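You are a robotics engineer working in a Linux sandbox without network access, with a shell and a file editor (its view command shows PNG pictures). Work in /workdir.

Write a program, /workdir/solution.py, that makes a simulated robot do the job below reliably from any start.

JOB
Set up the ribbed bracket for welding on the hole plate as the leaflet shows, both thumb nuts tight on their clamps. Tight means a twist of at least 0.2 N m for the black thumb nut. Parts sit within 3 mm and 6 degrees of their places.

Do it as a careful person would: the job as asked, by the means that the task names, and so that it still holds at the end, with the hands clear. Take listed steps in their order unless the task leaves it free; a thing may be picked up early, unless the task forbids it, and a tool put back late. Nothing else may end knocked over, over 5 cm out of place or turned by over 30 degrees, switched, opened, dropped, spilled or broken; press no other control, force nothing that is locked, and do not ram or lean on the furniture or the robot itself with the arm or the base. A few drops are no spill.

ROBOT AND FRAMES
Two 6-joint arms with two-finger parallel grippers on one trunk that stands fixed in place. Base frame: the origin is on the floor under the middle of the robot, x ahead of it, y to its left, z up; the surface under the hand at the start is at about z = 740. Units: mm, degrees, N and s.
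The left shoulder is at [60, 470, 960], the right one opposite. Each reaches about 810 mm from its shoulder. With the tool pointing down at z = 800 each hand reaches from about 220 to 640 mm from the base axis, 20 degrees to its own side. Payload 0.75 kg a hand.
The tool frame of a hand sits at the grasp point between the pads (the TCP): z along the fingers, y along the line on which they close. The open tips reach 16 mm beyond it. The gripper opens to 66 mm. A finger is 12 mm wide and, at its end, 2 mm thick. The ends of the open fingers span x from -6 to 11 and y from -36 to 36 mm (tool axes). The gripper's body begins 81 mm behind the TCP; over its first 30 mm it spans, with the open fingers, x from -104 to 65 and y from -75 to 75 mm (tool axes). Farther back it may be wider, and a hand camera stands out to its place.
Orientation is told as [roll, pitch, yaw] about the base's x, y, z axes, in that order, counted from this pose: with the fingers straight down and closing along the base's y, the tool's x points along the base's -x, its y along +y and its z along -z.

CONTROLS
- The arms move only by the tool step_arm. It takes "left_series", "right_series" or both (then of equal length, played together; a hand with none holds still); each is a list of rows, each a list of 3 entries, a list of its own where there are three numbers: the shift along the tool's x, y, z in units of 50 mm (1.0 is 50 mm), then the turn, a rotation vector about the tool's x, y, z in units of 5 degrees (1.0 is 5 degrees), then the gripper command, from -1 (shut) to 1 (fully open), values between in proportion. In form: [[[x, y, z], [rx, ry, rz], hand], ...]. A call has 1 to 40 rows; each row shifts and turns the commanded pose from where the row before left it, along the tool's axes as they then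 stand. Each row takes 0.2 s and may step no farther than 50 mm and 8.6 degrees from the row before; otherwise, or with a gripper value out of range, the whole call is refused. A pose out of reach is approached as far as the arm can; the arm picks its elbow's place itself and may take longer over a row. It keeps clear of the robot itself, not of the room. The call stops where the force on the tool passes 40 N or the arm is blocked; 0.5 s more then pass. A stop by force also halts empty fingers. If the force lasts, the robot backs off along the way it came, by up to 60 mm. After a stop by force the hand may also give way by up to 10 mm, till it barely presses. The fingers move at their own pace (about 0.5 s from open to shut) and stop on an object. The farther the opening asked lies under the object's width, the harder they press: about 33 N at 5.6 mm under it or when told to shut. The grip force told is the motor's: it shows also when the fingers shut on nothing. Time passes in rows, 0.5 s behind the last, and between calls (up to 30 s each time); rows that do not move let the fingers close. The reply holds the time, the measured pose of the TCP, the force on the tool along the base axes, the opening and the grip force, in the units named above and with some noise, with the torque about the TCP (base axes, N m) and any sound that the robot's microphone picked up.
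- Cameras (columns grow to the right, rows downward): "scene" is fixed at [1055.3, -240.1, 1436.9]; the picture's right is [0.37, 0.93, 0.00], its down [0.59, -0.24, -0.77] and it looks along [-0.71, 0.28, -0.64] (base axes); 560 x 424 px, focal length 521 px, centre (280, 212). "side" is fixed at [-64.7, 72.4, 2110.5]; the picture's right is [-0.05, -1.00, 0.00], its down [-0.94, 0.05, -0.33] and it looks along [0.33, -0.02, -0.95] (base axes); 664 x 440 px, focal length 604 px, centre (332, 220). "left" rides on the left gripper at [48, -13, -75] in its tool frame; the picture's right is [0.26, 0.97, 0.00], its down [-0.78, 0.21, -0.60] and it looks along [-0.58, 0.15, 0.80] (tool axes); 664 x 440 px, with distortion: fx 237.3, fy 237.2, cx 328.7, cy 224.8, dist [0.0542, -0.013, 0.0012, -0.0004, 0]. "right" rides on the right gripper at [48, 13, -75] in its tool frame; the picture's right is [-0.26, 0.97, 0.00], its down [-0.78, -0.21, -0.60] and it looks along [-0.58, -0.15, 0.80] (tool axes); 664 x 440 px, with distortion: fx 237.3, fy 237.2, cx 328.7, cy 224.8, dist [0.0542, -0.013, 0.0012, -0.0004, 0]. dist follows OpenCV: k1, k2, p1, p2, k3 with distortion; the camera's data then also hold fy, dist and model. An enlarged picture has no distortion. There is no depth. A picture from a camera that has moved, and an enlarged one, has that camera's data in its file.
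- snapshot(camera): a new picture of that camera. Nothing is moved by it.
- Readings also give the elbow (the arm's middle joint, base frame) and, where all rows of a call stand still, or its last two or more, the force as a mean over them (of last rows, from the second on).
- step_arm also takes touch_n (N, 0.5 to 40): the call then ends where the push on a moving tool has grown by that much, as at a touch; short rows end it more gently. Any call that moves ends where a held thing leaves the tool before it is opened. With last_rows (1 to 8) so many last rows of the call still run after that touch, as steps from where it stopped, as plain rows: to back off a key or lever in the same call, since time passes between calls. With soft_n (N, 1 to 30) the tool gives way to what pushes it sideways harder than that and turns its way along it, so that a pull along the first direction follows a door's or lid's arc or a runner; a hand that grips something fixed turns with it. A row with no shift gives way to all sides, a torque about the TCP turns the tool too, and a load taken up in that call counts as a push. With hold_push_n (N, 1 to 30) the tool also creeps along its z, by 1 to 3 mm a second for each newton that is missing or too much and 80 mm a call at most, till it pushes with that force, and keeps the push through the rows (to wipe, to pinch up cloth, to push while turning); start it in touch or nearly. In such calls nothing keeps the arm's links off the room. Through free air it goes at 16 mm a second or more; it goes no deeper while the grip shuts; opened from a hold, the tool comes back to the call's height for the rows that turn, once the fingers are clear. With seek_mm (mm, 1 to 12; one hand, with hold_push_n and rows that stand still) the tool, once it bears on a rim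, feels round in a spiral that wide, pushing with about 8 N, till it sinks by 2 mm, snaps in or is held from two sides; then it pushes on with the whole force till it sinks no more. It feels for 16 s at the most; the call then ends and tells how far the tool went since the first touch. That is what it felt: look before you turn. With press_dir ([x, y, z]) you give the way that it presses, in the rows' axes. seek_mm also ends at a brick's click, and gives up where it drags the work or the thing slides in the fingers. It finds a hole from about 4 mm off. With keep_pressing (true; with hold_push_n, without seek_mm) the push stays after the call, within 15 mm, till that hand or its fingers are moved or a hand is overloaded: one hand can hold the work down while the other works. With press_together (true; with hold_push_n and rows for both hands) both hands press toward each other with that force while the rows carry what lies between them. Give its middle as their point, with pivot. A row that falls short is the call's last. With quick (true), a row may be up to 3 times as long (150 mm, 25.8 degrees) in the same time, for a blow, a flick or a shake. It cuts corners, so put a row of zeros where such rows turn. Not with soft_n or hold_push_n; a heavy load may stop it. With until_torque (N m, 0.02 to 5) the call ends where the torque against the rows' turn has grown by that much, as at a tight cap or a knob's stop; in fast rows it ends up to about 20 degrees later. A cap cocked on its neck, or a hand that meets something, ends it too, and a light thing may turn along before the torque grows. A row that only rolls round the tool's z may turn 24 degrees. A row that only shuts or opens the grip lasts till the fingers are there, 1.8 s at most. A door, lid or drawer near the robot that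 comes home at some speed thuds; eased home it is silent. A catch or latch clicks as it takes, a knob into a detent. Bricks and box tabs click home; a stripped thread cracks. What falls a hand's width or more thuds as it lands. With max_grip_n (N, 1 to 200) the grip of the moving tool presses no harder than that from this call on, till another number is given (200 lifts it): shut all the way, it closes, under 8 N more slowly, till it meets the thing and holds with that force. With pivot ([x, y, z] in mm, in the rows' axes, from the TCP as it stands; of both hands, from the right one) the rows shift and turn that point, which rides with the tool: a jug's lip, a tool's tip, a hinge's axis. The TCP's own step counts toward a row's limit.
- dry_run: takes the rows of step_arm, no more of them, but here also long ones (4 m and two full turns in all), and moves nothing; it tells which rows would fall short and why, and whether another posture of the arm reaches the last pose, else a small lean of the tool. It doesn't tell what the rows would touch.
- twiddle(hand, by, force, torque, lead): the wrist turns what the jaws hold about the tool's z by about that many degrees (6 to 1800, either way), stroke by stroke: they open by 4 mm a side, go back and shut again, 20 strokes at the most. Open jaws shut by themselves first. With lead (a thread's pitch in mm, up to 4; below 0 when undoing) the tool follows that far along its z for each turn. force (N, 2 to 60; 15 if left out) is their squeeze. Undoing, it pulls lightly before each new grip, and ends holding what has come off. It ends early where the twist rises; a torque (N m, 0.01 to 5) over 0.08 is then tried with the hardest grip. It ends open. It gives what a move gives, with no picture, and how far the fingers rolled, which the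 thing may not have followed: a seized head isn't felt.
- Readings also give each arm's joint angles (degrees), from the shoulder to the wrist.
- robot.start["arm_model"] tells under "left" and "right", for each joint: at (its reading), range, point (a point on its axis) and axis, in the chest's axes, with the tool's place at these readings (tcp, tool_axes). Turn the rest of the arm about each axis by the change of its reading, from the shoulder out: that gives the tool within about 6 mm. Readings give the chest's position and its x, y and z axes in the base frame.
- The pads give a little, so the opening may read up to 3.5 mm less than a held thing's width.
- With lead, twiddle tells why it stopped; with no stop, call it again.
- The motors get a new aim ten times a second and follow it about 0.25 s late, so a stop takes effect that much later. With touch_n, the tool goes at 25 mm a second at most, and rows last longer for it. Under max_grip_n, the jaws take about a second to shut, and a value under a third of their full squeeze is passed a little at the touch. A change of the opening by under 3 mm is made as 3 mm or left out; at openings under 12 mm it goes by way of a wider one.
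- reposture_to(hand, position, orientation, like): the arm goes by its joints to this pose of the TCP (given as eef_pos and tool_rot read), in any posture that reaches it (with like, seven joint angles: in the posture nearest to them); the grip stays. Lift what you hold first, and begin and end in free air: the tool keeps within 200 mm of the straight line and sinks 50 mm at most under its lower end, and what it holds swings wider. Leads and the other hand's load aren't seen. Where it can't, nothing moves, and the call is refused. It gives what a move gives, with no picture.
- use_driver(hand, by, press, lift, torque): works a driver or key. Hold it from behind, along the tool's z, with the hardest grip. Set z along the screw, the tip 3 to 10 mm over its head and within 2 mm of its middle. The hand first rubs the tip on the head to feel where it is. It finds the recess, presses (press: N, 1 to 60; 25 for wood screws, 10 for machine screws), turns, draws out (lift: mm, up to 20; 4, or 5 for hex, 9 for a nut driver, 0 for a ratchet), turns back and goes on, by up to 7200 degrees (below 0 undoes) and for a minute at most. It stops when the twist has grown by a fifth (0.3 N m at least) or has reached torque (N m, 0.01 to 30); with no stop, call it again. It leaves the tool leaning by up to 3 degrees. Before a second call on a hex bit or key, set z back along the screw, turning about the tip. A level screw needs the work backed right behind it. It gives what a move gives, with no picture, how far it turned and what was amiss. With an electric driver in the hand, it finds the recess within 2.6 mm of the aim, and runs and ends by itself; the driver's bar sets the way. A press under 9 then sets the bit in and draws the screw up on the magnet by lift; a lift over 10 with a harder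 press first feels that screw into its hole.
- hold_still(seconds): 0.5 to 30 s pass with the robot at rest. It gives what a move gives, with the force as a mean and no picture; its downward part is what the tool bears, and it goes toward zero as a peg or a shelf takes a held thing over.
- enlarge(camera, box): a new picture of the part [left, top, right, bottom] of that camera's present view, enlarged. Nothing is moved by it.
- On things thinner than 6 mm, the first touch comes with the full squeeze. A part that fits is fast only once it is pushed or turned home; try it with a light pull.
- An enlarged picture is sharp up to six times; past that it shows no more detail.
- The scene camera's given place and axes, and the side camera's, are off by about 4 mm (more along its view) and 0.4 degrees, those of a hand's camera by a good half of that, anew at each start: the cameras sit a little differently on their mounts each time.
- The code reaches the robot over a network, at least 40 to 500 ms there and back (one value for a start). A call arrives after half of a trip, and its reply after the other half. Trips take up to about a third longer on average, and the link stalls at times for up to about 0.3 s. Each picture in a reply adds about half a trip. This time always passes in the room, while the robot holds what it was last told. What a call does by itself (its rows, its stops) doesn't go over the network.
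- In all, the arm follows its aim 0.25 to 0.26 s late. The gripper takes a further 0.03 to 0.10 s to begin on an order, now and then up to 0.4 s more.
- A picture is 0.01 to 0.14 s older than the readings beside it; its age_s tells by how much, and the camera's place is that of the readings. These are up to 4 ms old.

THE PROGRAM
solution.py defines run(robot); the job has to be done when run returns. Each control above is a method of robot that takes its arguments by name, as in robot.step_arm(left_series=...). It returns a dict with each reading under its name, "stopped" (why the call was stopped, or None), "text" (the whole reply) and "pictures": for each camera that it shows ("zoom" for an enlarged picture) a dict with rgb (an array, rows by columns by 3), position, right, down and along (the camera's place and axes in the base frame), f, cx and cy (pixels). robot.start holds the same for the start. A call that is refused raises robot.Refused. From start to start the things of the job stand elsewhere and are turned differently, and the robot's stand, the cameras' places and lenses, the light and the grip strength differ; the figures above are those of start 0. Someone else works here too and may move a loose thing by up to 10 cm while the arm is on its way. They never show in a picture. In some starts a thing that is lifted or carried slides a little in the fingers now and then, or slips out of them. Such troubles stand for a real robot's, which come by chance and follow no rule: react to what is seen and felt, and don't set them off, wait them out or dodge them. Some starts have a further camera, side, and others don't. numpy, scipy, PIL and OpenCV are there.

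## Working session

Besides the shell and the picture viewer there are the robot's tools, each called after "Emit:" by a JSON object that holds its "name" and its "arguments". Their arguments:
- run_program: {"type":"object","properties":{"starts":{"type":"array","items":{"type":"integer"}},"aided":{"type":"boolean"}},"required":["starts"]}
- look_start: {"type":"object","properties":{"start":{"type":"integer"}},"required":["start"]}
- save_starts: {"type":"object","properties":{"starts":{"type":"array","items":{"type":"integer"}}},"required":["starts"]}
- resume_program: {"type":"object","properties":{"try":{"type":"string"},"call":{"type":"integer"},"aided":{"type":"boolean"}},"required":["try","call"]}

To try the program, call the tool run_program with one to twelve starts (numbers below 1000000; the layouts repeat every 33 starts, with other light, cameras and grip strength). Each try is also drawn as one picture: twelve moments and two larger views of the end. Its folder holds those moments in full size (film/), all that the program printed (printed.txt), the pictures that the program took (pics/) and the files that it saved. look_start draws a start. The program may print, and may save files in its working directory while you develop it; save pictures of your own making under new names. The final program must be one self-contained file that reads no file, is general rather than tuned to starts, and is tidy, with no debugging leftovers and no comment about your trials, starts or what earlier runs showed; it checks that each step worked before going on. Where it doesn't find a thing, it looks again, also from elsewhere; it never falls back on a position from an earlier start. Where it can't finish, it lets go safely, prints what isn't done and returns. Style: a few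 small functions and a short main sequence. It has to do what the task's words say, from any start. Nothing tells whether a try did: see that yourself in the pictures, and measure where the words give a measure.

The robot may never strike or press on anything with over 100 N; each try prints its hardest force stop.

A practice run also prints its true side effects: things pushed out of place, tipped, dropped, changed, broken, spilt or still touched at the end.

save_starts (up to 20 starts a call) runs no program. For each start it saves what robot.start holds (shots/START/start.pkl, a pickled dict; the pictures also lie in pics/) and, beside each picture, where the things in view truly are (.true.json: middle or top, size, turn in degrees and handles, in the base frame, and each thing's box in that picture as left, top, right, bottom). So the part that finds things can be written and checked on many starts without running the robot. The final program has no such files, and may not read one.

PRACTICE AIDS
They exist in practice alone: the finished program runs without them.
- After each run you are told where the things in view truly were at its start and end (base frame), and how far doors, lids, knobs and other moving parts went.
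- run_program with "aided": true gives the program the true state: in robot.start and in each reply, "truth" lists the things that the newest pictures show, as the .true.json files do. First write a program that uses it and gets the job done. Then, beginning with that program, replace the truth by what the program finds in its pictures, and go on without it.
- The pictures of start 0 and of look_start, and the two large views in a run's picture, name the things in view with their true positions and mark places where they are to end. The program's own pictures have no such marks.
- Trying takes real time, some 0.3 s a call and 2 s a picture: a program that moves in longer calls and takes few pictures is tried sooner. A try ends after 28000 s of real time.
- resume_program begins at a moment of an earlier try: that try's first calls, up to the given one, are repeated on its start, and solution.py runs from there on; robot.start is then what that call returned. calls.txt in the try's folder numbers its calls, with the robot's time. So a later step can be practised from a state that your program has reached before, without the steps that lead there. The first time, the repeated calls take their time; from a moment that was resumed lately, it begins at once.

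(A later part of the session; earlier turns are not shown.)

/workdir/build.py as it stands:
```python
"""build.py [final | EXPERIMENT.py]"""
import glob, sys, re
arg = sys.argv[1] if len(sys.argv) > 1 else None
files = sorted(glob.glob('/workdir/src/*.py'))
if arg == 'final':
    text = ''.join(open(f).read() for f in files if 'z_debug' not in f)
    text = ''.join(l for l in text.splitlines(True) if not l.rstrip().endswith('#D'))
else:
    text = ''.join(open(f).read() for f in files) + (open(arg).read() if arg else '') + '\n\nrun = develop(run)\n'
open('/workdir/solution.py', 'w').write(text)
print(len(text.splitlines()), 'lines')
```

```bash
cd /workdir; cat src/e_cell.py src/g_plan.py
```

```text
# ---------------------------------------------------------------- the work cell: room, ways and viewpoints

SIGHT = unit(np.array([-0.3, 0, 1]))  # a ray of the hand's camera that passes well clear of the fingers
ATTITUDES = (turn(2, np.arange(0, 360, 15))[:, None, None] @ turn(1, np.arange(1, 82, 10))[:, None]
             @ turn(2, np.arange(0, 360, 30)) @ DOWN).reshape(-1, 4, 4)
ROBOT_STAND = [(0, 0, 368, 2000, 835), (60, 470, 270, 260, 870), (60, -470, 270, 260, 870)]  # base frame: x, y, sizes, top
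BULGES = [np.array([0, -lift - 0.55 * pull, 0.5 * lift + pull, 0, 0.5 * lift - 0.45 * pull, 0])
          for lift in (0, 10, 22) for pull in (0, 15, 40)]


class Relief:
    """The heights of all that stands on the table, on a grid of 1 mm; loose things may reach up to the floor anywhere."""
    LOW, SIZE, MARGINS = np.array([-460, -620]), np.array([800, 1240]), (0, 2, 4, 7, 12)

    def __init__(self, bodies, base, floor):
        heights = np.full(self.SIZE, TABLE, np.float32)
        stand = [(*apply(base, (x, y, 0))[:2], length, width, top + base[2, 3] - TABLE) for x, y, length, width, top in ROBOT_STAND]
        for x, y, length, width, height in FURNITURE + stand:
            (x0, x1), (y0, y1) = self.index(outline(length, width, 0, x, y)[[2, 0]])
            heights[x0:x1 + 1, y0:y1 + 1] = TABLE + height
        for shape, pose in bodies:
            points = apply(pose, shape.solid)
            np.maximum.at(heights, self.index(points), points[:, 2] + 0.2)
        self.levels = [cv2.morphologyEx(heights, cv2.MORPH_CLOSE, np.ones((3, 3)))]
        for grow in np.diff(self.MARGINS):
            self.levels.append(cv2.dilate(self.levels[-1], cv2.getStructuringElement(cv2.MORPH_ELLIPSE, (2 * grow + 1,) * 2)))
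        self.wide = np.maximum(cv2.dilate(heights, np.ones((81, 81))), floor)

    def index(self, points):
        return tuple(np.moveaxis((points[..., :2] - self.LOW + 0.5).clip(0, self.SIZE - 1).astype(int), -1, 0))

    def height(self, points, level=0):
        return self.levels[level][self.index(points)]

    def room(self, points):
        """How far each point is from the nearest thing, up to 12 mm; below zero inside one."""
        index, inner = self.index(points), (-np.inf, *self.MARGINS)
        return np.min([np.maximum(points[..., 2] - level[index], least + 0.9) for level, least in zip(self.levels, inner)], 0).clip(None, 12)

    def too_low(self, centres, radii):
        """By how much balls must rise to pass safely over everything."""
        return (self.wide[self.index(centres)] + radii + 3 - centres[..., 2]).max(-1).clip(0)


def into_leaflet(centres, radii=0.0):
    """How deep balls reach into the space where the leaflet may lean."""
    x, y, z = np.moveaxis(centres, -1, 0)
    return (np.min([(x - 160) * 0.866 - (z - TABLE) * 0.5, 300 - abs(y), 260 - z], 0) + radii).max(-1).clip(0)


class Cell:
    """The two arms and all that is known of the parts."""

    def __init__(self, robot):
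        self.robot, self.arms = robot, [Arm(robot, "left"), Arm(robot, "right")]
        self.arms[0].other, self.arms[1].other = self.arms[::-1]
        self.parts = [Part(kind) for kind, places in LEAFLET for _ in places]
        self.phantoms = {}

    def lying(self, *but):
        """The parts that are known to lie or stand somewhere."""
        return [part for part in self.parts if part.pose is not None and part not in (*but, *(arm.part for arm in self.arms))]

    def fixture(self, *but):
        return [(HOLE_PLATE, SAME)] + [part.body for part in self.lying(*but) if part.place is not None]

    def bodies(self, *but):
        return [(HOLE_PLATE, SAME)] + [part.body for part in self.lying(*but)]

    def rule_out(self, part, for_good=True):
        """Give up the belief that a part lies where it was seen; a pose that is listed twice is not taken up again."""
        if part in self.lying():
            self.phantoms.setdefault(part.kind, []).extend([part.pose] * (1 + for_good))
            part.lose()

    def relief(self, *but, also=()):
        floor = TABLE + max((part.kind.height for part in self.parts if part.place is None), default=0)
        return Relief([*self.bodies(*but), *also], motion(self.arms[0].errors[:6]) @ self.arms[0].base, floor)

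    def too_near(self, arm, q):
        """By how much postures of an arm come too near the other arm."""
        (centres, radii), (others, other_radii) = arm.balls(q), arm.other.balls(arm.other.q)
        return (radii[:, None] + other_radii + 20 - norm(centres[..., None, :] - others, axis=-1)).max((-1, -2)).clip(0)

    def way(self, arm, tool):
        """Paths up, across and down to a pose of the tool, no higher over things than need be."""
        relief, shares = self.relief(), np.linspace(0, 1, 41)[:, None]
        arcs = within_range(arm.q + shares * (arm.solve(tool) - arm.q) + np.sin(np.pi * shares) * np.array(BULGES)[:, None])
        balls = arm.balls(arcs)
        too_low = relief.too_low(*balls)
        best = np.argmin((too_low / 200 + into_leaflet(*balls) + self.too_near(arm, arcs)).sum(1) + norm(BULGES, axis=1))
        tools = arm.frames(arcs[best])[:, 6]
        along = np.r_[0, np.cumsum(norm(np.diff(tools[:, :3, 3], axis=0), axis=1))]
        tools[:, 2, 3] += (too_low[best] - 0.6 * abs(along - along[:, None])).max(1)
        return [within_range(path) for path in (arm.line(arm.pose, tools[0]), arm.solve(tools), arm.line(tools[-1], tool))]

    def rise(self, arm):
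        """Lift a hand clear of everything, and make sure of its commanded pose."""
        rise = self.way(arm, arm.pose)[0]
        arm.follow(paced(rise, 15), free=False)
        if not arm.in_step:
            arm.reposture(rise[-1])

    def travel(self, arm, tool, polite=False):
        """Bring the tool to a pose; the other arm is parked first, unless this one is to be polite."""
        if not polite:
            self.park(arm.other)
        if not arm.in_step:
            self.rise(arm)
        arm.follow(np.vstack([paced(path, 45 if arm.part is None else 30) for path in self.way(arm, tool)]))

    def park(self, arm):
        if abs(arm.q - PARKED).max() > 3:
            self.travel(arm, arm.frames(PARKED)[6], polite=True)

    def viewpoint(self, arm, target, distances, dislike):
        """A pose of the tool from which its camera sees the target, or None; dislike(rays, postures) ranks them."""
        tools, rays = np.repeat(ATTITUDES, len(distances), 0), np.repeat(ATTITUDES[:, :3, :3] @ SIGHT, len(distances), 0)
        further = np.tile(distances, len(ATTITUDES))
        tools[:, :3, 3] = target - tools[:, :3, :3] @ arm.mount[:3, 3] - further[:, None] * rays
        q = arm.solve(tools)
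        cost = strain(q) + dislike(rays, q) + abs(further - distances[0]) / 60 + abs(q - arm.q).max(1) / 60
        best = np.argsort(cost)[:min(np.isfinite(cost).sum(), 600)]
        balls = arm.balls(q[best])
        clear = self.relief().too_low(*balls) + into_leaflet(balls[0], balls[1] + 15) + self.too_near(arm, q[best]) == 0
        return tools[best[clear][0]] if clear.any() else None

    def look(self, arm, points):
        """A view of the points from where the hand is."""
        picture = arm.picture(points)
        return View(picture, arm.pose @ arm.mount, arm.blocks()[:len(FINGER_BLOCKS)] + arm.other.blocks())

    def go_and_look(self, arm, points, distances, dislike):
        self.park(arm.other)
        tool = self.viewpoint(arm, points.mean(0), distances, dislike)
        if tool is None:
            return None
        try:
            self.travel(arm, tool)
        except Mishap:
            self.rise(arm)
            return None
        return self.look(arm, points)


def looking_down(rays, q):
    return angle(rays, -UP) / 10


def looking_along(way, roll=None):
    return lambda rays, q: angle(rays, unit(np.array(way))) / 8 + (0 if roll is None else abs(q[:, 5] - roll) / 20)


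# ---------------------------------------------------------------- finding the station and learning the arms

def station_views(cell, area):
    """Views in the base frame and how far off they may be: from the fixed cameras first, then from the hands."""
    for camera in ("scene", "side"):
        if camera in cell.robot.start["pictures"]:
            pose = camera_pose(cell.robot.start["pictures"][camera])
            yield View(picture_of(cell.robot, camera, pose, area), pose), doubt(6, (0.5, 0.5, 3))
    for arm in cell.arms:
        view = cell.go_and_look(arm, apply(arm.base, area), (420, 480), looking_down)
        cell.park(arm)
        if view:
            view.pose = inv(arm.base) @ view.pose
            yield view, doubt(15, 3)


def find_station(cell):
    """Find the hole plate roughly, and so the station's frame."""
    spots = grid((380, -220), (660, 180), 8, 765)
    for view, spread in station_views(cell, np.c_[outline(420, 690, 0, 520, -20), [765] * 4]):
        guesses = [pose for _, pose in sweep(view, HOLE_PLATE, turn(2, np.arange(-12, 13, 4)), spots, 8)[:4]]
        found, guess = max(((fit(view, [(HOLE_PLATE, g)], g[:3, 3], spread), g) for g in guesses), key=lambda pair: pair[0].score)
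        note("station", "", found, view, [(HOLE_PLATE, guess)])  #D
        if found.score > 0.42:
            pose = found.motion @ guess
            for arm in cell.arms:
                arm.base = inv(shift(*pose[:3, 3]) @ turn(2, rotvec(pose[:3, :3])[2]))
            return
    raise Mishap("the hole plate was not found")


def calibrate(cell, arm):
    """Learn the arm's errors by looking at the hole plate from several sides."""
    side, seen = -arm.side, 0
    looks = [((0.2, 0.2 * side, -1), None, 300), ((0.3, 0.3 * side, -1), 80 * side, 240), ((0.4, side, -0.7), None, 330),
             ((1, 0.1 * side, -0.8), -70 * side, 260), ((0.1, 0.5 * side, -1), -150 * side, 230),
             ((0.5, 0.5 * side, -1), None, 200), ((0.3, 0, -1), None, 380), ((0, 0.6 * side, -1), None, 380)]
    for way, roll, distance in looks:
        distances = (distance, distance + 60, distance + 120) if seen else (360, 420)
        view = cell.go_and_look(arm, HOLE_PLATE.corners * (1.05 if seen else 1.3), distances, looking_along(way, roll))
        seen += bool(view and arm.register(view, cell.fixture()))
        if seen == 6:
            break
    if seen < 3:
        raise Mishap(f"the {arm.name} hand's camera does not make out the hole plate")


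def wake_up(cell):
    for arm in cell.arms:
        arm.reposture(PARKED)
        arm.grip(OPEN)
        for waist in (10, 20, -10, 0):
            if arm.find_fingertips():
                break
            arm.reposture(PARKED + [waist * arm.side, 0, 0, 0, -waist, 0])
    find_station(cell)


def survey_views(cell, arm):
    """Views from above, till nearly all of the arm's half of the table has been seen twice."""
    spots = grid(*TABLE_AREA, 20, TABLE + 10)
    spots = spots[(arm.side * spots[:, 1] > 0) & (into_leaflet(spots[:, None] - [50, 0, 0]) == 0)]
    patches, nearness = spots[:, None] + np.c_[circle(24)[::10], np.zeros(4)], np.exp(-(norm(spots - spots[:, None], axis=2) / 90) ** 2)
    owed = np.where((abs(spots[:, 1]) < 480) & (spots[:, 0] < 220), 2, 1)
    while (need := nearness @ owed.clip(0) ** 2).max() > 11:
        target = np.argmax(need * RANDOM.uniform(0.9, 1, len(spots)))
        view = cell.go_and_look(arm, np.c_[outline(240, 240), np.zeros(4)] + spots[target], (330, 400, 480), looking_down)
        owed -= (nearness[target] > 0.9) | (view.sees(patches).all(1) if view else nearness[target] > 0.6)
        if view:
            yield view
# ---------------------------------------------------------------- planning grasps and routes

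HOVER = 45.0
DETOUR = 6.0  # what it counts for to change hands, or to set a part down on the way
PROBES = np.array([turn(2, yaw) @ turn(1, pitch) @ DOWN @ shift(*[5 * np.sign(pitch), 0, 0] - TIP) for yaw in range(0, 360, 15)
                   for pitch in (-50, -40, -30, -20, 20, 30, 40, 50)])  # the shut fingertips' lowest edge at the origin


def tool_costs(arm, tools, openings, relief):
    """What speaks against each pose of the tool: a lean, awkward joints and, given a relief, little room."""
    lean = angle(tools[..., :3, 2], -UP)
    costs = np.where(lean < 60, (lean / 35) ** 2, np.inf)
    good = np.isfinite(costs)
    costs[good] += (strain(arm.solve(tools[good])) + strain(arm.solve(shift(0, 0, HOVER) @ tools[good]))) / 2
    good = np.isfinite(costs)
    if relief and good.any():
        openings, tools = np.broadcast_to(openings, good.shape)[good], tools[good]
        room = np.concatenate([(relief.room(apply(tools[k:k + 100], gripper_skin(openings[k:k + 100]))) - SKIN_ROOM).min(1)
                               for k in range(0, len(tools), 100)])
        costs[good] += np.where(room > 0.3, 3 * ramp(-room, -4, 0) ** 2, np.inf) + into_leaflet(*arm.balls(arm.solve(tools))) / 15
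    return costs


def grasp_costs(arm, kind, pose, grasps, relief, taking, side=0):
    """For each grasp of a part that is taken from or left in a pose: the least cost over its symmetries, and the tool's pose.

    With a side, the whole gripper has to keep to that half of the part.
    """
    local = kind.turns[:, None] @ [grasp.approach if taking else grasp.pose for grasp in grasps]
    costs = tool_costs(arm, pose @ local, [grasp.opening for grasp in grasps], relief)
    if side:
        costs[(side * apply(local, HULL)[..., 0]).min(-1) < 2.5] = np.inf
    if kind is NUT and pose[2, 3] > 10:
        costs = np.max([np.roll(costs, -k, 0) for k in range(-4, 1)], 0)
    best = costs.argmin(0), np.arange(len(grasps))
    return costs[best], pose @ local[best]


def pick_cost(cell, kind, pose, relief):
    """What speaks against taking a part from a pose, for the better arm."""
    return min((grasp_costs(arm, kind, pose, kind.grasps, relief, True)[0] + kind.costs).min() for arm in cell.arms)


def finish_costs(cell, arm, part, place, grasps):
    """The costs and the poses of the tool for letting a part go in its place."""
    relief = cell.relief(part, also=[(part.kind.shape, place)])
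    costs, tools = grasp_costs(arm, part.kind, shift(0, 0, part.kind.drop) @ place, grasps, relief, False)
    return costs, shift(0, 0, -part.kind.drop) @ tools


def built_before(kind):
    """The bodies that stand on the hole plate by the time a kind of part is due."""
    return [(earlier.shape, place) for earlier, places in itertools.takewhile(lambda step: step[0] is not kind, LEAFLET) for place in places]


def hemmed_in(cell, part):
    """Whether what is built before a part is due would make it hard to take from where it lies."""
    now, later = (pick_cost(cell, part.kind, part.pose, cell.relief(also=also)) for also in ([], built_before(part.kind)))
    return later > 5 and later >= now + 2


def meeting_poses(arm, kind):
    """Poses low over the table in which a large part can pass from the arm to the other one."""
    middle = apply(arm.base, np.zeros(3))[1]
    return [shift(x, middle + y, 50) @ turn(2, yaw - 90 * arm.side) for x in (-170, -140, -110) for y in (-50, 0, 50)
            for yaw in range(-40, 41, 20) if kind.flat]


def resting_poses(cell, part, arm):
    """Poses on free spots of the table in front of the robot."""
    kind, relief, spots = part.kind, cell.relief(part), apply(arm.base, grid((270, -200), (560, 201), 12))
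    spots[:, 2] = TABLE
    for rest in kind.rests:
        for yaw in [0] if spins_freely(kind, rest) else range(0, 360, 45):
            attitude = turn(2, yaw) @ rest
            corners = apply(attitude, thinned(kind.shape.solid, 60))
            covered = spots[:, None] + np.vstack([corners, corners + 12 * unit(corners)])
            free = spots[((relief.height(covered, -1) <= TABLE) & (covered[..., 0] > TABLE_AREA[0, 0] + 25)).all(1)]
            for ideal in apply(arm.base, [(360, 0, 740), (400, 120, 740), (400, -120, 740)]) if len(free) else ():
                yield shift(*free[norm(free - ideal, axis=1).argmin()]) @ attitude


class Leg:
    """A planned move of a part by one arm with one grasp, as far as the pose `end` of the tool."""

    def __init__(self, cost, arm=None, grasp=None, end=None, then=None):
        self.cost, self.arm, self.grasp, self.end, self.then = cost, arm, grasp, end, then


def detour(cell, part, arm, grasps, so_far, finishes, aloft, pose, relief):
    """The best way on by a stopover, aloft or on the table, for an arm that holds a part in one of the grasps."""
    kind = part.kind
    costs, tools = grasp_costs(arm, kind, shift(0, 0, 3) @ pose, grasps, relief, False, -aloft)
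    best, onward = np.argmin(so_far + costs), np.inf
    for taker in [arm.other] if aloft else cell.arms:
        useful = np.flatnonzero(np.isfinite(finishes[taker]))
        if len(useful) and np.isfinite(so_far + costs).any():
            takes, _ = grasp_costs(taker, kind, pose, [kind.grasps[k] for k in useful], relief, True, aloft)
            onward = min(onward, (takes + finishes[taker][useful]).min())
    upset = DETOUR * angle(pose[2, :3], UP) / 90
    return Leg(DETOUR + upset + so_far[best] + costs[best] + onward, arm, grasps[best], tools[best], "hand over" if aloft else "set down")


def best_detour(cell, part, place, options, to_beat):
    """The best move to a stopover on the way to the place; with no place, to where the part is easy to take again."""
    kind, best = part.kind, to_beat
    finishes = {arm: kind.costs + (0 if place is None else finish_costs(cell, arm, part, place, kind.grasps)[0]) for arm in cell.arms}
    trials = [(*option, finishes, False, pose) for option in options for pose in resting_poses(cell, part, option[0])]
    trials += [(*option, finishes, True, pose) for option in options for pose in meeting_poses(option[0], kind) if place is not None]
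    variety = 2 * (part.failures > 0) * RANDOM.random(len(trials))
    bounds = variety + [detour(cell, part, *trial, None).cost for trial in trials]
    for rank, k in enumerate(np.argsort(bounds)):
        if bounds[k] + 1 < best.cost and (rank < 25 or not best.arm):
            leg = detour(cell, part, *trials[k], cell.relief(part, also=[(kind.shape, trials[k][-1]), *built_before(kind)]))
            leg.cost += variety[k]
            best = min(best, leg, key=lambda leg: leg.cost)
    return best


def best_leg(cell, part, place, options):
    """The best next move, out of options (arm, grasps, their costs so far): to the part's place or to a stopover."""
    best = Leg(np.inf)
    for arm, grasps, so_far in options if place is not None else ():
        costs, tools = finish_costs(cell, arm, part, place, grasps)
        k = np.argmin(so_far + costs)
        best = min(best, Leg(so_far[k] + costs[k], arm, grasps[k], tools[k], "fit"), key=lambda leg: leg.cost)
    if best.cost > DETOUR + 4 and not engaged(part, place):
        best = best_detour(cell, part, place, options, best)
    return best if best.arm or place is None else best_leg(cell, part, None, options)


def plan_carry(cell, arm, place):
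    """The next leg for the part that an arm holds; if the fingers have gone too deep, it will be let go a little higher."""
    backs = np.array([0, 2, 4])
    return best_leg(cell, arm.part, place, [(arm, [arm.grasp.slipped(inv(arm.hold) @ shift(0, 0, -back)) for back in backs], backs)])


def plan_pick(cell, part, place, arms, side=0):
    """The first leg for a part that one of the arms has yet to take, and the pose of the tool that takes it."""
    kind, relief, options, tools = part.kind, cell.relief(part, also=[part.body]), [], {}
    for arm in arms:
        costs, poses = grasp_costs(arm, kind, part.pose, kind.grasps, relief, True, side)
        costs += kind.costs + part.failures * RANDOM.random(len(costs))
        useful = np.flatnonzero(np.isfinite(costs))
        tools.update({(arm, kind.grasps[k]): poses[k] for k in useful})
        if len(useful):
            options.append((arm, [kind.grasps[k] for k in useful], costs[useful]))
    leg = best_leg(cell, part, place, options) if options else Leg(np.inf)
    return leg, tools.get((leg.arm, leg.grasp))


def towed(kind, pose, hole, pull):
    """Where a part ends up when it is pulled along by a hole: its other end trails."""
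    lever = 1.7 * (hole - apply(pose, kind.shape.middle)) * [1, 1, 0]
    skew = np.arctan2(np.cross(lever, pull)[2], lever @ pull)
    swing = np.degrees(skew - 2 * np.arctan(np.tan(skew / 2) * np.exp(-norm(pull) / norm(lever)))) if norm(lever) > 30 else 0
    return motion(np.r_[pull, 0, 0, swing], hole) @ pose


def slide_cost(kind, poses, relief):
    """What speaks against sliding a part through the poses: things in its way or near it, or coming off what bears it."""
    points = apply(np.array(poses), thinned(kind.shape.solid, 400))
    points[..., 2] += np.quantile(relief.height(points[0]) - points[0, :, 2], 0.99)
    blocked, brushed, borne = ((relief.height(points, level) > points[..., 2] + higher).mean(1) for level, higher in ((0, 3), (2, 3), (0, -3)))
    leaflet = into_leaflet(points)
    if blocked.max() > blocked[0] + 0.01:
        return np.inf
    return 60 * (brushed.max() - brushed[0]) + 5 * (1 - borne.min() / borne[0]) + (leaflet.max() - leaflet[0]) / 10


def tows_from(cell, kind, pose, relief):
    """Ways to pull a part on from a pose: the cost, where it ends up, and (arm, pose of the tool, hole, pull)."""
    corners = apply(pose, kind.shape.corners)
    for hole, way, length in itertools.product(apply(pose, kind.holes), circle(2)[::2], (15, 30, 50, 85)):
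        pulls = np.outer(np.linspace(0, length, 6), [*way, 0])
        poses, may_tip = [towed(kind, pose, hole, pull) for pull in pulls], np.ptp(corners[:, :2] @ way) < 1.8 * kind.height
        pushes = ramp((apply(pose, kind.shape.middle) - hole) @ pulls[-1], 0, 2000)
        cost = slide_cost(kind, poses, relief) + length / 50 + 5 * may_tip + pushes
        if np.isfinite(cost):
            tools = np.array([shift(*hole + pull) @ PROBES for pull in pulls[[0, -1]]])
            costs = np.array([tool_costs(arm, tools, 0, relief).max(0) for arm in cell.arms])
            arm, probe = np.unravel_index(costs.argmin(), costs.shape)
            if np.isfinite(costs.min()):
                yield cost + costs.min() / 2, poses[-1], (cell.arms[arm], tools[0, probe], hole, pulls[-1])


def plan_tow(cell, part):
    """If a part is very hard to take, the first of up to three pulls that get it to a better spot."""
    kind, relief, chains, plan = part.kind, cell.relief(part), [(0, part.pose, None)], None
    to_beat = pick_cost(cell, kind, part.pose, cell.relief()) + min(part.failures, 3) - DETOUR
    for pulls in range(3):
        if to_beat < 5 + 3 * pulls or part.pose[2, 2] < 0.8:
            break
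        chains = [(so_far + cost + (2 + part.failures) * RANDOM.random(), end, first or tow)
                  for so_far, pose, first in chains for cost, end, tow in tows_from(cell, kind, pose, relief)]
        for so_far, end, first in chains:
            if so_far < to_beat and (total := so_far + pick_cost(cell, kind, end, relief)) < to_beat:
                to_beat, plan = total, first
        chains = [chains[k] for k in RANDOM.permutation(len(chains))[:20]]
    return plan
```

```bash
cd /workdir; cat src/c_vision.py src/f_find.py; ls runs | tail -60 | tr '\n' ' '
```

```text
# ---------------------------------------------------------------- pictures and model fitting

BINS = 8
RANDOM = np.random.default_rng(1)


class View:
    """An undistorted picture, where it was taken from, and which of it the robot's blocks (sets of corners) hide."""

    def __init__(self, picture, pose, blocks=()):
        self.rgb, self.pose = picture["rgb"], pose
        self.f, self.centre = picture["f"], np.array([picture["cx"], picture["cy"]]) - 0.5
        self.image = cv2.GaussianBlur(np.log(self.rgb.astype(np.float32) + 30), (0, 0), 0.9)
        self.clear, self.maps = self.mask(blocks, 2 + int(self.f / 80)), {}

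    def mask(self, blocks, rim):
        """A picture of 0 where the blocks are, with a rim of so many pixels, and of 1 elsewhere."""
        mask = np.pad(np.ones(np.subtract(self.rgb.shape[:2], 6), np.uint8), 3)
        for corners in blocks:
            if apply(inv(self.pose), corners)[:, 2].min() > 5:
                hull = cv2.convexHull(self.pixels(corners).astype(np.int32))
                cv2.polylines(cv2.fillConvexPoly(mask, hull, 0), [hull], True, 0, rim)
        return mask

    def pixels(self, points):
        local = apply(inv(self.pose), points)
        return local[..., :2] / np.maximum(local[..., 2:], 1.0) * self.f + self.centre

    def index(self, pixels):
        rows, cols = self.clear.shape
        return (pixels[..., 1] + 0.5).clip(0, rows - 1).astype(int), (pixels[..., 0] + 0.5).clip(0, cols - 1).astype(int)

    def sees(self, points):
        return self.clear[self.index(self.pixels(points))] > 0

    def misses(self, blocks, points):
        """Which of the points are not in line with any of the blocks."""
        return self.mask(blocks, 3)[self.index(self.pixels(points))] > 0

    def colours(self, points):
        return np.exp(self.image[self.index(self.pixels(points))]) - 29

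    def scale(self, point):
        """Pixels to the mm."""
        return self.f / norm(point - self.pose[:3, 3])

    def edge_map(self, slack):
        """For each direction, how clear an edge lies within slack pixels: 0 to 255."""
        if 0 not in self.maps:
            dx, dy = cv2.Sobel(self.image, -1, 1, 0) / 8, cv2.Sobel(self.image, -1, 0, 1) / 8
            xx, xy, yy = (cv2.GaussianBlur((a * b).mean(2), (0, 0), 0.8) for a, b in ((dx, dx), (dx, dy), (dy, dy)))
            power = np.sqrt(np.hypot(xx - yy, 2 * xy))
            sharp = np.maximum(power - cv2.GaussianBlur(power, (0, 0), 2.5) - 0.4 * np.median(power), 0)
            twice = np.arctan2(2 * xy, xx - yy)
            clarity = 255 * sharp / (sharp + 0.006) * self.clear
            self.maps[0] = [(clarity * np.maximum(np.cos(twice - 2 * np.pi * k / BINS), 0) ** 2).astype(np.uint8) for k in range(BINS)]
        if slack not in self.maps:
            disc = cv2.getStructuringElement(cv2.MORPH_ELLIPSE, (2 * slack - 1,) * 2)
            self.maps[slack] = np.stack([cv2.GaussianBlur(cv2.dilate(m, disc), (0, 0), 0.6 * slack) for m in self.maps[0]])
        return self.maps[slack]

    def nearest_edges(self, pixels, normals, reach):
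        """Offset along the normal to the nearest edge, and that edge's strength from 0 to 1."""
        steps = np.arange(-reach - 4, reach + 4.1, 0.5)
        lines = pixels[:, None] + steps[:, None] * normals[:, None]
        across = normals[:, None, ::-1] * [1, -1]
        profile = sum(cv2.remap(self.image, (lines + k * across).astype(np.float32), None, cv2.INTER_LINEAR,
                                borderMode=cv2.BORDER_REPLICATE) for k in (-1.5, 0, 1.5)) / 3
        slope = np.sqrt(((profile[:, 2:] - profile[:, :-2]) ** 2).mean(2))
        left, mid, right = slope[:, 6:-8], slope[:, 7:-7], slope[:, 8:-6]
        sharp = np.maximum(mid - np.minimum(slope[:, 1:-13], slope[:, 13:-1]) - 0.002, 0)
        strength = sharp / (sharp + 0.008) * ((mid >= left) & (mid > right))
        offsets = steps[8:-8] + 0.25 * (left - right) / np.minimum(left - 2 * mid + right, -1e-9)
        best = np.argmax(strength * np.exp(-(steps[8:-8] / reach) ** 2), axis=1)
        rows = np.arange(len(pixels))
        return offsets[rows, best].clip(-reach, reach), strength[rows, best]


def visible_edges(view, bodies, others=(), most=1200):
    """Points, pixels and picture normals of those edges of the bodies (shape, pose) that the view should show."""
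    eye, found = view.pose[:3, 3], []
    for shape, pose in bodies:
        edges, local_eye = shape.edges, apply(inv(pose), eye)
        sight = local_eye - edges[:, :3]
        first, second = (sight * edges[:, 6:9]).sum(1) > 0, (sight * edges[:, 9:12]).sum(1) > 0
        edges = edges[np.where(edges[:, 12] > 0, first | second, first ^ second)]
        lifted = edges[:, :3] + 0.3 * unit(edges[:, 6:9] + edges[:, 9:12])
        found.append(np.c_[apply(pose, edges[:, :3]), edges[:, 3:6] @ pose[:3, :3].T, apply(pose, lifted)])
    found = np.vstack(found)
    pixels = view.pixels(found[:, :3])
    along = view.pixels(found[:, :3] + found[:, 3:6]) - pixels
    length = norm(along, axis=1)
    keep = np.flatnonzero((view.clear[view.index(pixels)] > 0) & (RANDOM.random(len(found)) < length / min(1.5, np.median(length))))
    keep = thinned(keep, 2 * most)
    for shape, pose in [*bodies, *others]:
        keep = keep[~shape.hides(pose, found[keep, 6:], eye)]
    keep = thinned(keep, most)
    return found[keep, :3], pixels[keep], unit(along[keep])[:, ::-1] * [1, -1]


def thinned(items, most):
    return items[np.linspace(0, len(items) - 1, min(most, len(items))).astype(int)]


def direction_bins(normals):
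    return np.round(np.arctan2(normals[..., 1], normals[..., 0]) / np.pi * BINS).astype(int) % BINS


def pixel_rates(view, points, about, spread):
    """How the points' pixels move with each column of spread, a step (shift, rotation vector) of one sigma."""
    moves = spread[:3].T + np.cross(np.radians(spread[3:].T), (points - about)[:, None])
    return (view.pixels(points[:, None] + 0.01 * moves) - view.pixels(points)[:, None]) / 0.01


def search_steps(view, pixels, normals, rates):
    """The few steps, in sigmas, that lay the most edge samples on edges: a coarse-to-fine random search."""
    size, bins = rates.shape[1], direction_bins(normals)
    flat = rates.transpose(1, 0, 2).reshape(size, -1).astype(np.float32)
    metric = flat @ flat.T / len(pixels)
    width = np.sqrt(np.trace(metric))
    steps = np.vstack([np.zeros(size), RANDOM.normal(size=(int(np.clip(6 * width ** 2, 200, 2500)), size)) * 1.2])
    for slack in [s for s in (13, 8, 5, 3, 2, 1) if s <= max(2.0, width / 2.5)]:
        for _ in range(2):
            spots = pixels.astype(np.float32) + (steps.astype(np.float32) @ flat).reshape(len(steps), -1, 2)
            scores = view.edge_map(slack)[(bins, *view.index(spots))].mean(1) / 255 - 0.004 * (steps ** 2).sum(1)
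            best = distinct(steps[np.argsort(-scores)[:250]], metric, slack, 8)
            jitter = np.linalg.cholesky(inv(metric * size / slack ** 2 + 2 * np.eye(size)))
            steps = np.vstack([best, *(b + RANDOM.normal(size=(70, size)) @ jitter.T for b in best)])
    return best[:3]


def distinct(steps, metric, apart, count):
    kept = []
    while len(steps) and len(kept) < count:
        kept.append(steps[0])
        away = steps - steps[0]
        steps = steps[((away @ metric) * away).sum(1) > apart ** 2]
    return np.array(kept)


class Fit:
    """A step in sigmas of a spread, the weight (inverse covariance) that backs it, and the share of edges confirmed."""

    def __init__(self, about, spread, step=np.zeros(6), weight=np.eye(6), score=0.0, count=0):
        self.about, self.spread, self.step, self.weight, self.score, self.count = about, spread, step, weight, score, count
        self.motion = motion(spread @ step, about)


def share_confirmed(pixels, normals, confirmed):
    """The mean over edge samples: edges that fall together count once, and it takes edges that run in all directions."""
    weights = 1 / cKDTree(pixels).query_ball_point(pixels, max(3, 24 * norm(pixels.std(0)) / len(pixels)), return_length=True)
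    share, facing = np.average(confirmed, weights=weights), (circle(2)[:20:3] @ normals.T) ** 4 * weights / weights.sum()
    return min(share, 0.2 + ((facing @ confirmed + 0.03 * share) / (facing.sum(1) + 0.03)).min())


def settle_fit(view, bodies, others, about, spread, step):
    """Least squares on the nearest edges, from the given step in sigmas."""
    for reach in (3.0, 2.0):
        moved = motion(spread @ step, about)
        points, _, normals = visible_edges(view, [(shape, moved @ pose) for shape, pose in bodies], others)
        if len(points) < 12:
            return Fit(about, spread)
        points = apply(inv(moved), points)
        for _ in range(3):
            now = apply(motion(spread @ step, about), points)
            offsets, strength = view.nearest_edges(view.pixels(now), normals, reach)
            rates = (pixel_rates(view, now, about + spread[:3] @ step, spread) * normals[:, None]).sum(2)
            trust = strength / (1 + (offsets / (0.35 * reach)) ** 2) ** 2 * min(1, 300 / len(points))
            weight = (rates.T * trust) @ rates + np.eye(6)
            step = step + np.linalg.solve(weight, (rates.T * trust) @ offsets - step)
    score = share_confirmed(view.pixels(now), normals, strength * np.exp(-offsets ** 2))
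    return Fit(about, spread, step, weight, score - 0.002 * step @ step, len(points))


def fit(view, bodies, about, spread, others=()):
    """Move the bodies as one, within the doubt given as spread about a point, till their edges lie on the picture's."""
    points, pixels, normals = visible_edges(view, bodies, others, most=200)
    if len(points) < 12:
        return Fit(about, spread)
    steps = search_steps(view, pixels, normals, pixel_rates(view, points, about, spread))
    return max((settle_fit(view, bodies, others, about, spread, step) for step in steps), key=lambda f: f.score)


def fused(fits):
    """What fits of the same thing in different views tell together."""
    weight = sum(f.weight - np.eye(6) for f in fits) + np.eye(6)
    step = np.linalg.solve(weight, sum(f.weight @ f.step for f in fits))
    return Fit(fits[0].about, fits[0].spread, step, weight, np.mean([f.score for f in fits]), sum(f.count for f in fits))


def sweep(view, shape, attitudes, spots, cell, landing=None):
    """Lay the shape in each attitude on each of the spots, a cell apart; the best (score, pose) of each neighbourhood.

    If given, landing(attitude, spots) tells at which heights. A shape that would be seen edge-on is left out.
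    """
    tiles = spots[:, :2] // (30 + shape.radius) @ [1000, 1]
    found = []
    for tile in np.unique(tiles):
        near, options = spots[tiles == tile], []
        centre = near.mean(0)
        edge_map = view.edge_map(min((2, 3, 5, 8, 13), key=lambda s: abs(s - 0.7 * cell * view.scale(centre))))
        for attitude in attitudes:
            points, pixels, normals = visible_edges(view, [(shape, shift(*centre) @ attitude)], most=80)
            if landing:
                near[:, 2] = landing(attitude, near)
            if len(points) >= 12 and min(cv2.minAreaRect(pixels.astype(np.float32))[1]) > 12 * view.scale(centre):
                bins, index = direction_bins(normals), view.index(view.pixels(points + (near - centre)[:, None]))
                scores = (edge_map[(bins, *index)] - 0.4 * edge_map[(bins - BINS // 2, *index)]).mean(1) / 255
                options.append((scores.max(), shift(*near[scores.argmax()]) @ attitude))
        found += sorted(options, key=lambda option: -option[0])[:2]
    return sorted(found, key=lambda option: -option[0])


def grid(low, high, cell, z=0.0):
    x, y = np.meshgrid(*(np.arange(a, b, cell) for a, b in zip(low, high)))
    return np.c_[x.ravel(), y.ravel(), np.full(x.size, z)]


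def camera_pose(picture):
    return frame(Rotation.from_matrix(np.c_[picture["right"], picture["down"], picture["along"]]).as_matrix(), picture["position"])


def picture_of(robot, camera, pose, points):
    """An enlarged picture that takes in the points, from the camera that stands at the pose."""
    lens, local = robot.start["pictures"][camera], apply(inv(pose), points)
    size = np.array(lens["rgb"].shape[1::-1])
    pixels = (local[:, :2] / np.maximum(local[:, 2:], 1.0) * lens["f"] * 1.02 + [lens["cx"], lens["cy"]]).clip(0, size)
    half = size / 2 * np.clip(((np.ptp(pixels, axis=0) + 16) / size).max(), 1 / 6, 1)
    centre = np.clip((pixels.min(0) + pixels.max(0)) / 2, half, size - half)
    return robot.enlarge(camera=camera, box=[round(v) for v in (*(centre - half), *(centre + half))])["pictures"]["zoom"]


# ---------------------------------------------------------------- finding the parts

PASSES = (True, 0.53), (True, 0.4), (False, 0.28)  # whether a part has to lie apart from known things, and the score it needs
TILTS = (turn(1, np.arange(-28, 29, 4))[:, None] @ turn(0, np.arange(-44, 45, 4))).reshape(-1, 4, 4)


def has_tint(colours, tint):
    red, green, blue = np.moveaxis(np.log(colours + 8), -1, 0)
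    warm, yellow = red - green, green - blue
    grey = warm + yellow < 0.2
    return {"brass": yellow - warm > np.where(green > 5.45, 0.11, 0.2), "copper": (warm > 0.3) | (green > 5.35) & (yellow > 0.06),
            "orange": warm > 0.32, "steel": grey & (green > 4.0), "black": grey & (green < 5.0)}[tint]


def resting_doubt(kind, pose, sideways):
    """How far a part that was seen to rest in a pose may be from it; a flat one that lies askew may be tilted quite otherwise."""
    upright = spins_freely(kind, pose) or in_rack(kind, pose)
    tilt = 4 + kind.flat * min(6, *(20 * norm(np.cross(pose[2, :3], rest[2, :3])) for rest in kind.rests))
    turns = (0.6, 0.6, 0.01 if spins_freely(kind, pose) else 1.5) if upright else (tilt, tilt, 1.5 * sideways)
    return doubt((sideways, sideways, 1.5 if upright else 1 + kind.shape.radius / 25), turns)


def usualness(pose):
    return 1 if pose[2, 2] > 0.9 else 0.87


def shows(view, kind, pose):
    return view.sees(apply(pose, thinned(kind.shape.solid, 80))).mean() > 0.55


def stands_out(view, kind, pose):
    """From 0.4 to 1: how well the part's colour fills its outline, and ends there; a sheet on edge mirrors the table."""
    if on_edge(kind, pose):
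        return 0.72
    inside, middle = apply(pose, thinned(kind.shape.solid, 80)), apply(pose, kind.shape.middle)
    rim = apply(pose, kind.shape.corners)
    rim = rim[cv2.convexHull(view.pixels(rim).astype(np.float32), returnPoints=False)[:, 0]]
    outward = unit(np.cross(np.cross(middle - view.pose[:3, 3], rim - middle), middle - view.pose[:3, 3]))
    filled, spilled = (has_tint(view.colours(p[view.sees(p)]), kind.tint).sum() / max(view.sees(p).sum(), 1) for p in (inside, rim + 4 * outward))
    return 0.4 + 0.6 * min(filled / 0.8, 1) * (1 - (1 if into_leaflet(middle[None]) else 0.6) * spilled)


def landing_height(kind, relief, attitude, spots):
    """How high a flat part comes to lie if it is lowered on the spots; pins may pass through its holes."""
    points = thinned(kind.shape.solid, 200)
    points = apply(attitude, points[(norm(points[:, None] - kind.holes, axis=2) > 15).all(1)])
    return (relief.height(spots[..., None, :] + points) - points[..., 2]).max(-1)


def tipped(kind, relief, pose):
    """The pose into which a flat part tips from a level one, till its middle is lowest."""
    middle, heading = apply(pose, kind.shape.middle), turn(2, np.degrees(np.arctan2(pose[1, 0], pose[0, 0])))
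    attitudes = heading @ TILTS @ inv(heading) @ shift(*-middle) @ pose
    heights = landing_height(kind, relief, attitudes, middle) + angle(TILTS[:, 2, :3], UP) / 30
    return shift(*middle[:2], heights.min()) @ attitudes[heights.argmin()]


def guesses(view, kind, rest, relief, area, known):
    """The most likely poses of a part that lies in a given way; given blocks around the known things, only those apart from them."""
    small, middle = kind.shape.radius < 50, apply(rest, kind.shape.middle)
    spots = grid(*area, 3 if small else 6)
    heights = relief.height(spots, 1)
    spots[:, 2] = heights if small or on_edge(kind, rest) else np.maximum(heights - 4, TABLE + 6)
    spots, found = spots[view.sees(spots) & view.misses([LEAFLET_BLOCK], spots) & ((heights < TABLE + 12) | (not known))], []
    landing = partial(landing_height, kind, relief) if kind.flat and not known else None

    def around(centres, diameter):
        return centres[:, None] + np.c_[circle(diameter)[::5], np.zeros(8)]
    if on_edge(kind, rest) or usualness(rest) < 1 and not landing:
        spots = spots[(relief.height(around(spots, 24)) > spots[:, 2:] - (12 if landing else 3)).all(1)]
    if not on_edge(kind, rest):
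        spots = spots[has_tint(view.colours(around(spots + middle, 12 if small else 40)), kind.tint).sum(1) >= 5]
    if known and small:
        spots = spots[view.misses(known, spots + middle)]
    elif known:
        spots = spots[has_tint(view.colours(around(spots + middle, 110)), kind.tint).sum(1) <= 6]
    yaws = [0] if spins_freely(kind, rest) else np.arange(0, 360, 15) if small else np.arange(0, 180 if usualness(rest) == 1 else 360, 7.5)
    options = sweep(view, kind.shape, turn(2, yaws) @ rest, spots, 3 if small else 6, landing)
    for score, pose in [option for option in options if shows(view, kind, option[1])][:10]:
        score *= usualness(pose) * stands_out(view, kind, pose) ** 2
        found.append((score, pose, view))
        if landing and not on_edge(kind, rest) and norm(gap(pose, other := tipped(kind, relief, pose))[3:]) > 5:
            found.append((score, other, view))
    return found


def judge(views, kind, pose, others):
    """How well the views that show a part confirm it in a pose, and that pose as they see it."""
    middle, body = apply(pose, kind.shape.middle), [(kind.shape, pose)]
    showing = [view for view in views if shows(view, kind, pose)]
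    fits = [fit(view, body, middle, doubt(2, 0.3), others) for view in showing]
    weights = [min(f.count, 150) for f in fits]
    if sum(weights) < 25:
        return 0, pose
    scores = [f.score * stands_out(view, kind, f.motion @ pose) for f, view in zip(fits, showing)]
    return usualness(pose) * np.dot(scores, weights) / (sum(weights) + 12), fused(fits).motion @ pose


def ruled_out(cell, kind, pose):
    """Whether a pose is taken by something else, or has been looked at closely in vain."""
    inside = apply(pose, thinned(kind.shape.solid, 200)) + UP
    return (sum(max(misfit(kind, pose, phantom)) < 9 for phantom in cell.phantoms.get(kind, [])) > 1
            or any((shape.distance(apply(inv(there), inside)) < -1).mean() > 0.12 for shape, there in cell.bodies()))


def shortlist(cell, kind, ranked, most):
    """Of guesses in their order, the few poses that fit best; no spot gets more than so many tries."""
    fits, tried = [], np.zeros((0, 3))
    for _, pose, view in ranked:
        middle = apply(pose, kind.shape.middle)
        if len(fits) < 10 + 2 * most and (norm(tried - middle, axis=1) < 0.8 * kind.shape.radius).sum() < most and not ruled_out(cell, kind, pose):
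            found, tried = fit(view, [(kind.shape, pose)], middle, resting_doubt(kind, pose, 3.5)), np.vstack([tried, middle])
            fits.append((found.score * usualness(pose) * stands_out(view, kind, found.motion @ pose), found.motion @ pose))
    return [pose for score, pose in sorted(fits, key=lambda pair: -pair[0])[:9] if score > 0.22]


def sightings(cell, kind, views, area, apart, least, hints=()):
    """The best score and pose at which the views show a lost part of the kind, time after time; hints are poses worth a try."""
    racked = apart and kind.name in RACK_SLOTS and all(part.last_pose is None for part in cell.parts if part.kind is kind)
    known = [*FURNITURE_BLOCKS * (kind.tint in ("steel", "black")), *(apply(pose, shape.corners) for shape, pose in cell.bodies())]
    relief, rankings = cell.relief(), []
    for blocks, upright in itertools.product([] if racked else [known] if apart else [known, []], (False, True)):
        rests = kind.rests + [kind.stood(LEANING)] * (kind in (WEB, RIB) and not blocks)
        ranked = [guess for view in views for rest in rests if on_edge(kind, rest) == upright
                  for guess in guesses(view, kind, rest, relief, area, blocks)]
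        rankings.append((sorted(ranked, key=lambda guess: -guess[0]), 4 if blocks or upright else 20 if kind.flat else 6))
    options = [judge(views, kind, pose, cell.bodies()) for pose in (*RACK_SLOTS.get(kind.name, []), *hints)]
    while True:
        options += [judge(views, kind, pose, cell.bodies()) for ranking in rankings for pose in shortlist(cell, kind, *ranking)]
        options = sorted((option for option in options if not ruled_out(cell, kind, option[1])), key=lambda option: -option[0])
        for score, pose in options[:8]:  #D
            note("option", kind.name, score, apply(pose, kind.shape.middle), pose[:3, 2])  #D
        if not options or options[0][0] < (0.22 if racked else least):
            return
        yield options[0]
024_start12 024_start17 024_start4 024_start5 024_start6 024_start7 024_start8 024_start9 025_start0 025_start1 025_start11 025_start13 025_start14 025_start15 025_start16 025_start2 025_start3 026_start1 026_start10 026_start11 026_start14 026_start4 026_start5 026_start6 026_start7 026_start8 027_start14 028_start14 029_start20 029_start21 029_start22 029_start23 029_start24 029_start25 029_start26 029_start27 029_start28 031_start20 031_start33 031_start40 031_start42 031_start45 031_start50 031_start51 031_start52 031_start56 031_start61 032_start29 032_start30 032_start31 032_start32 032_start34 032_start35 032_start44 032_start47 032_start53 032_start55 032_start58 032_start61 made 
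```

```bash
cd /workdir; cp -r src tmp/src_v10; python3 build.py; wc -l solution.py
```

```text
2347 lines
2347 solution.py
```

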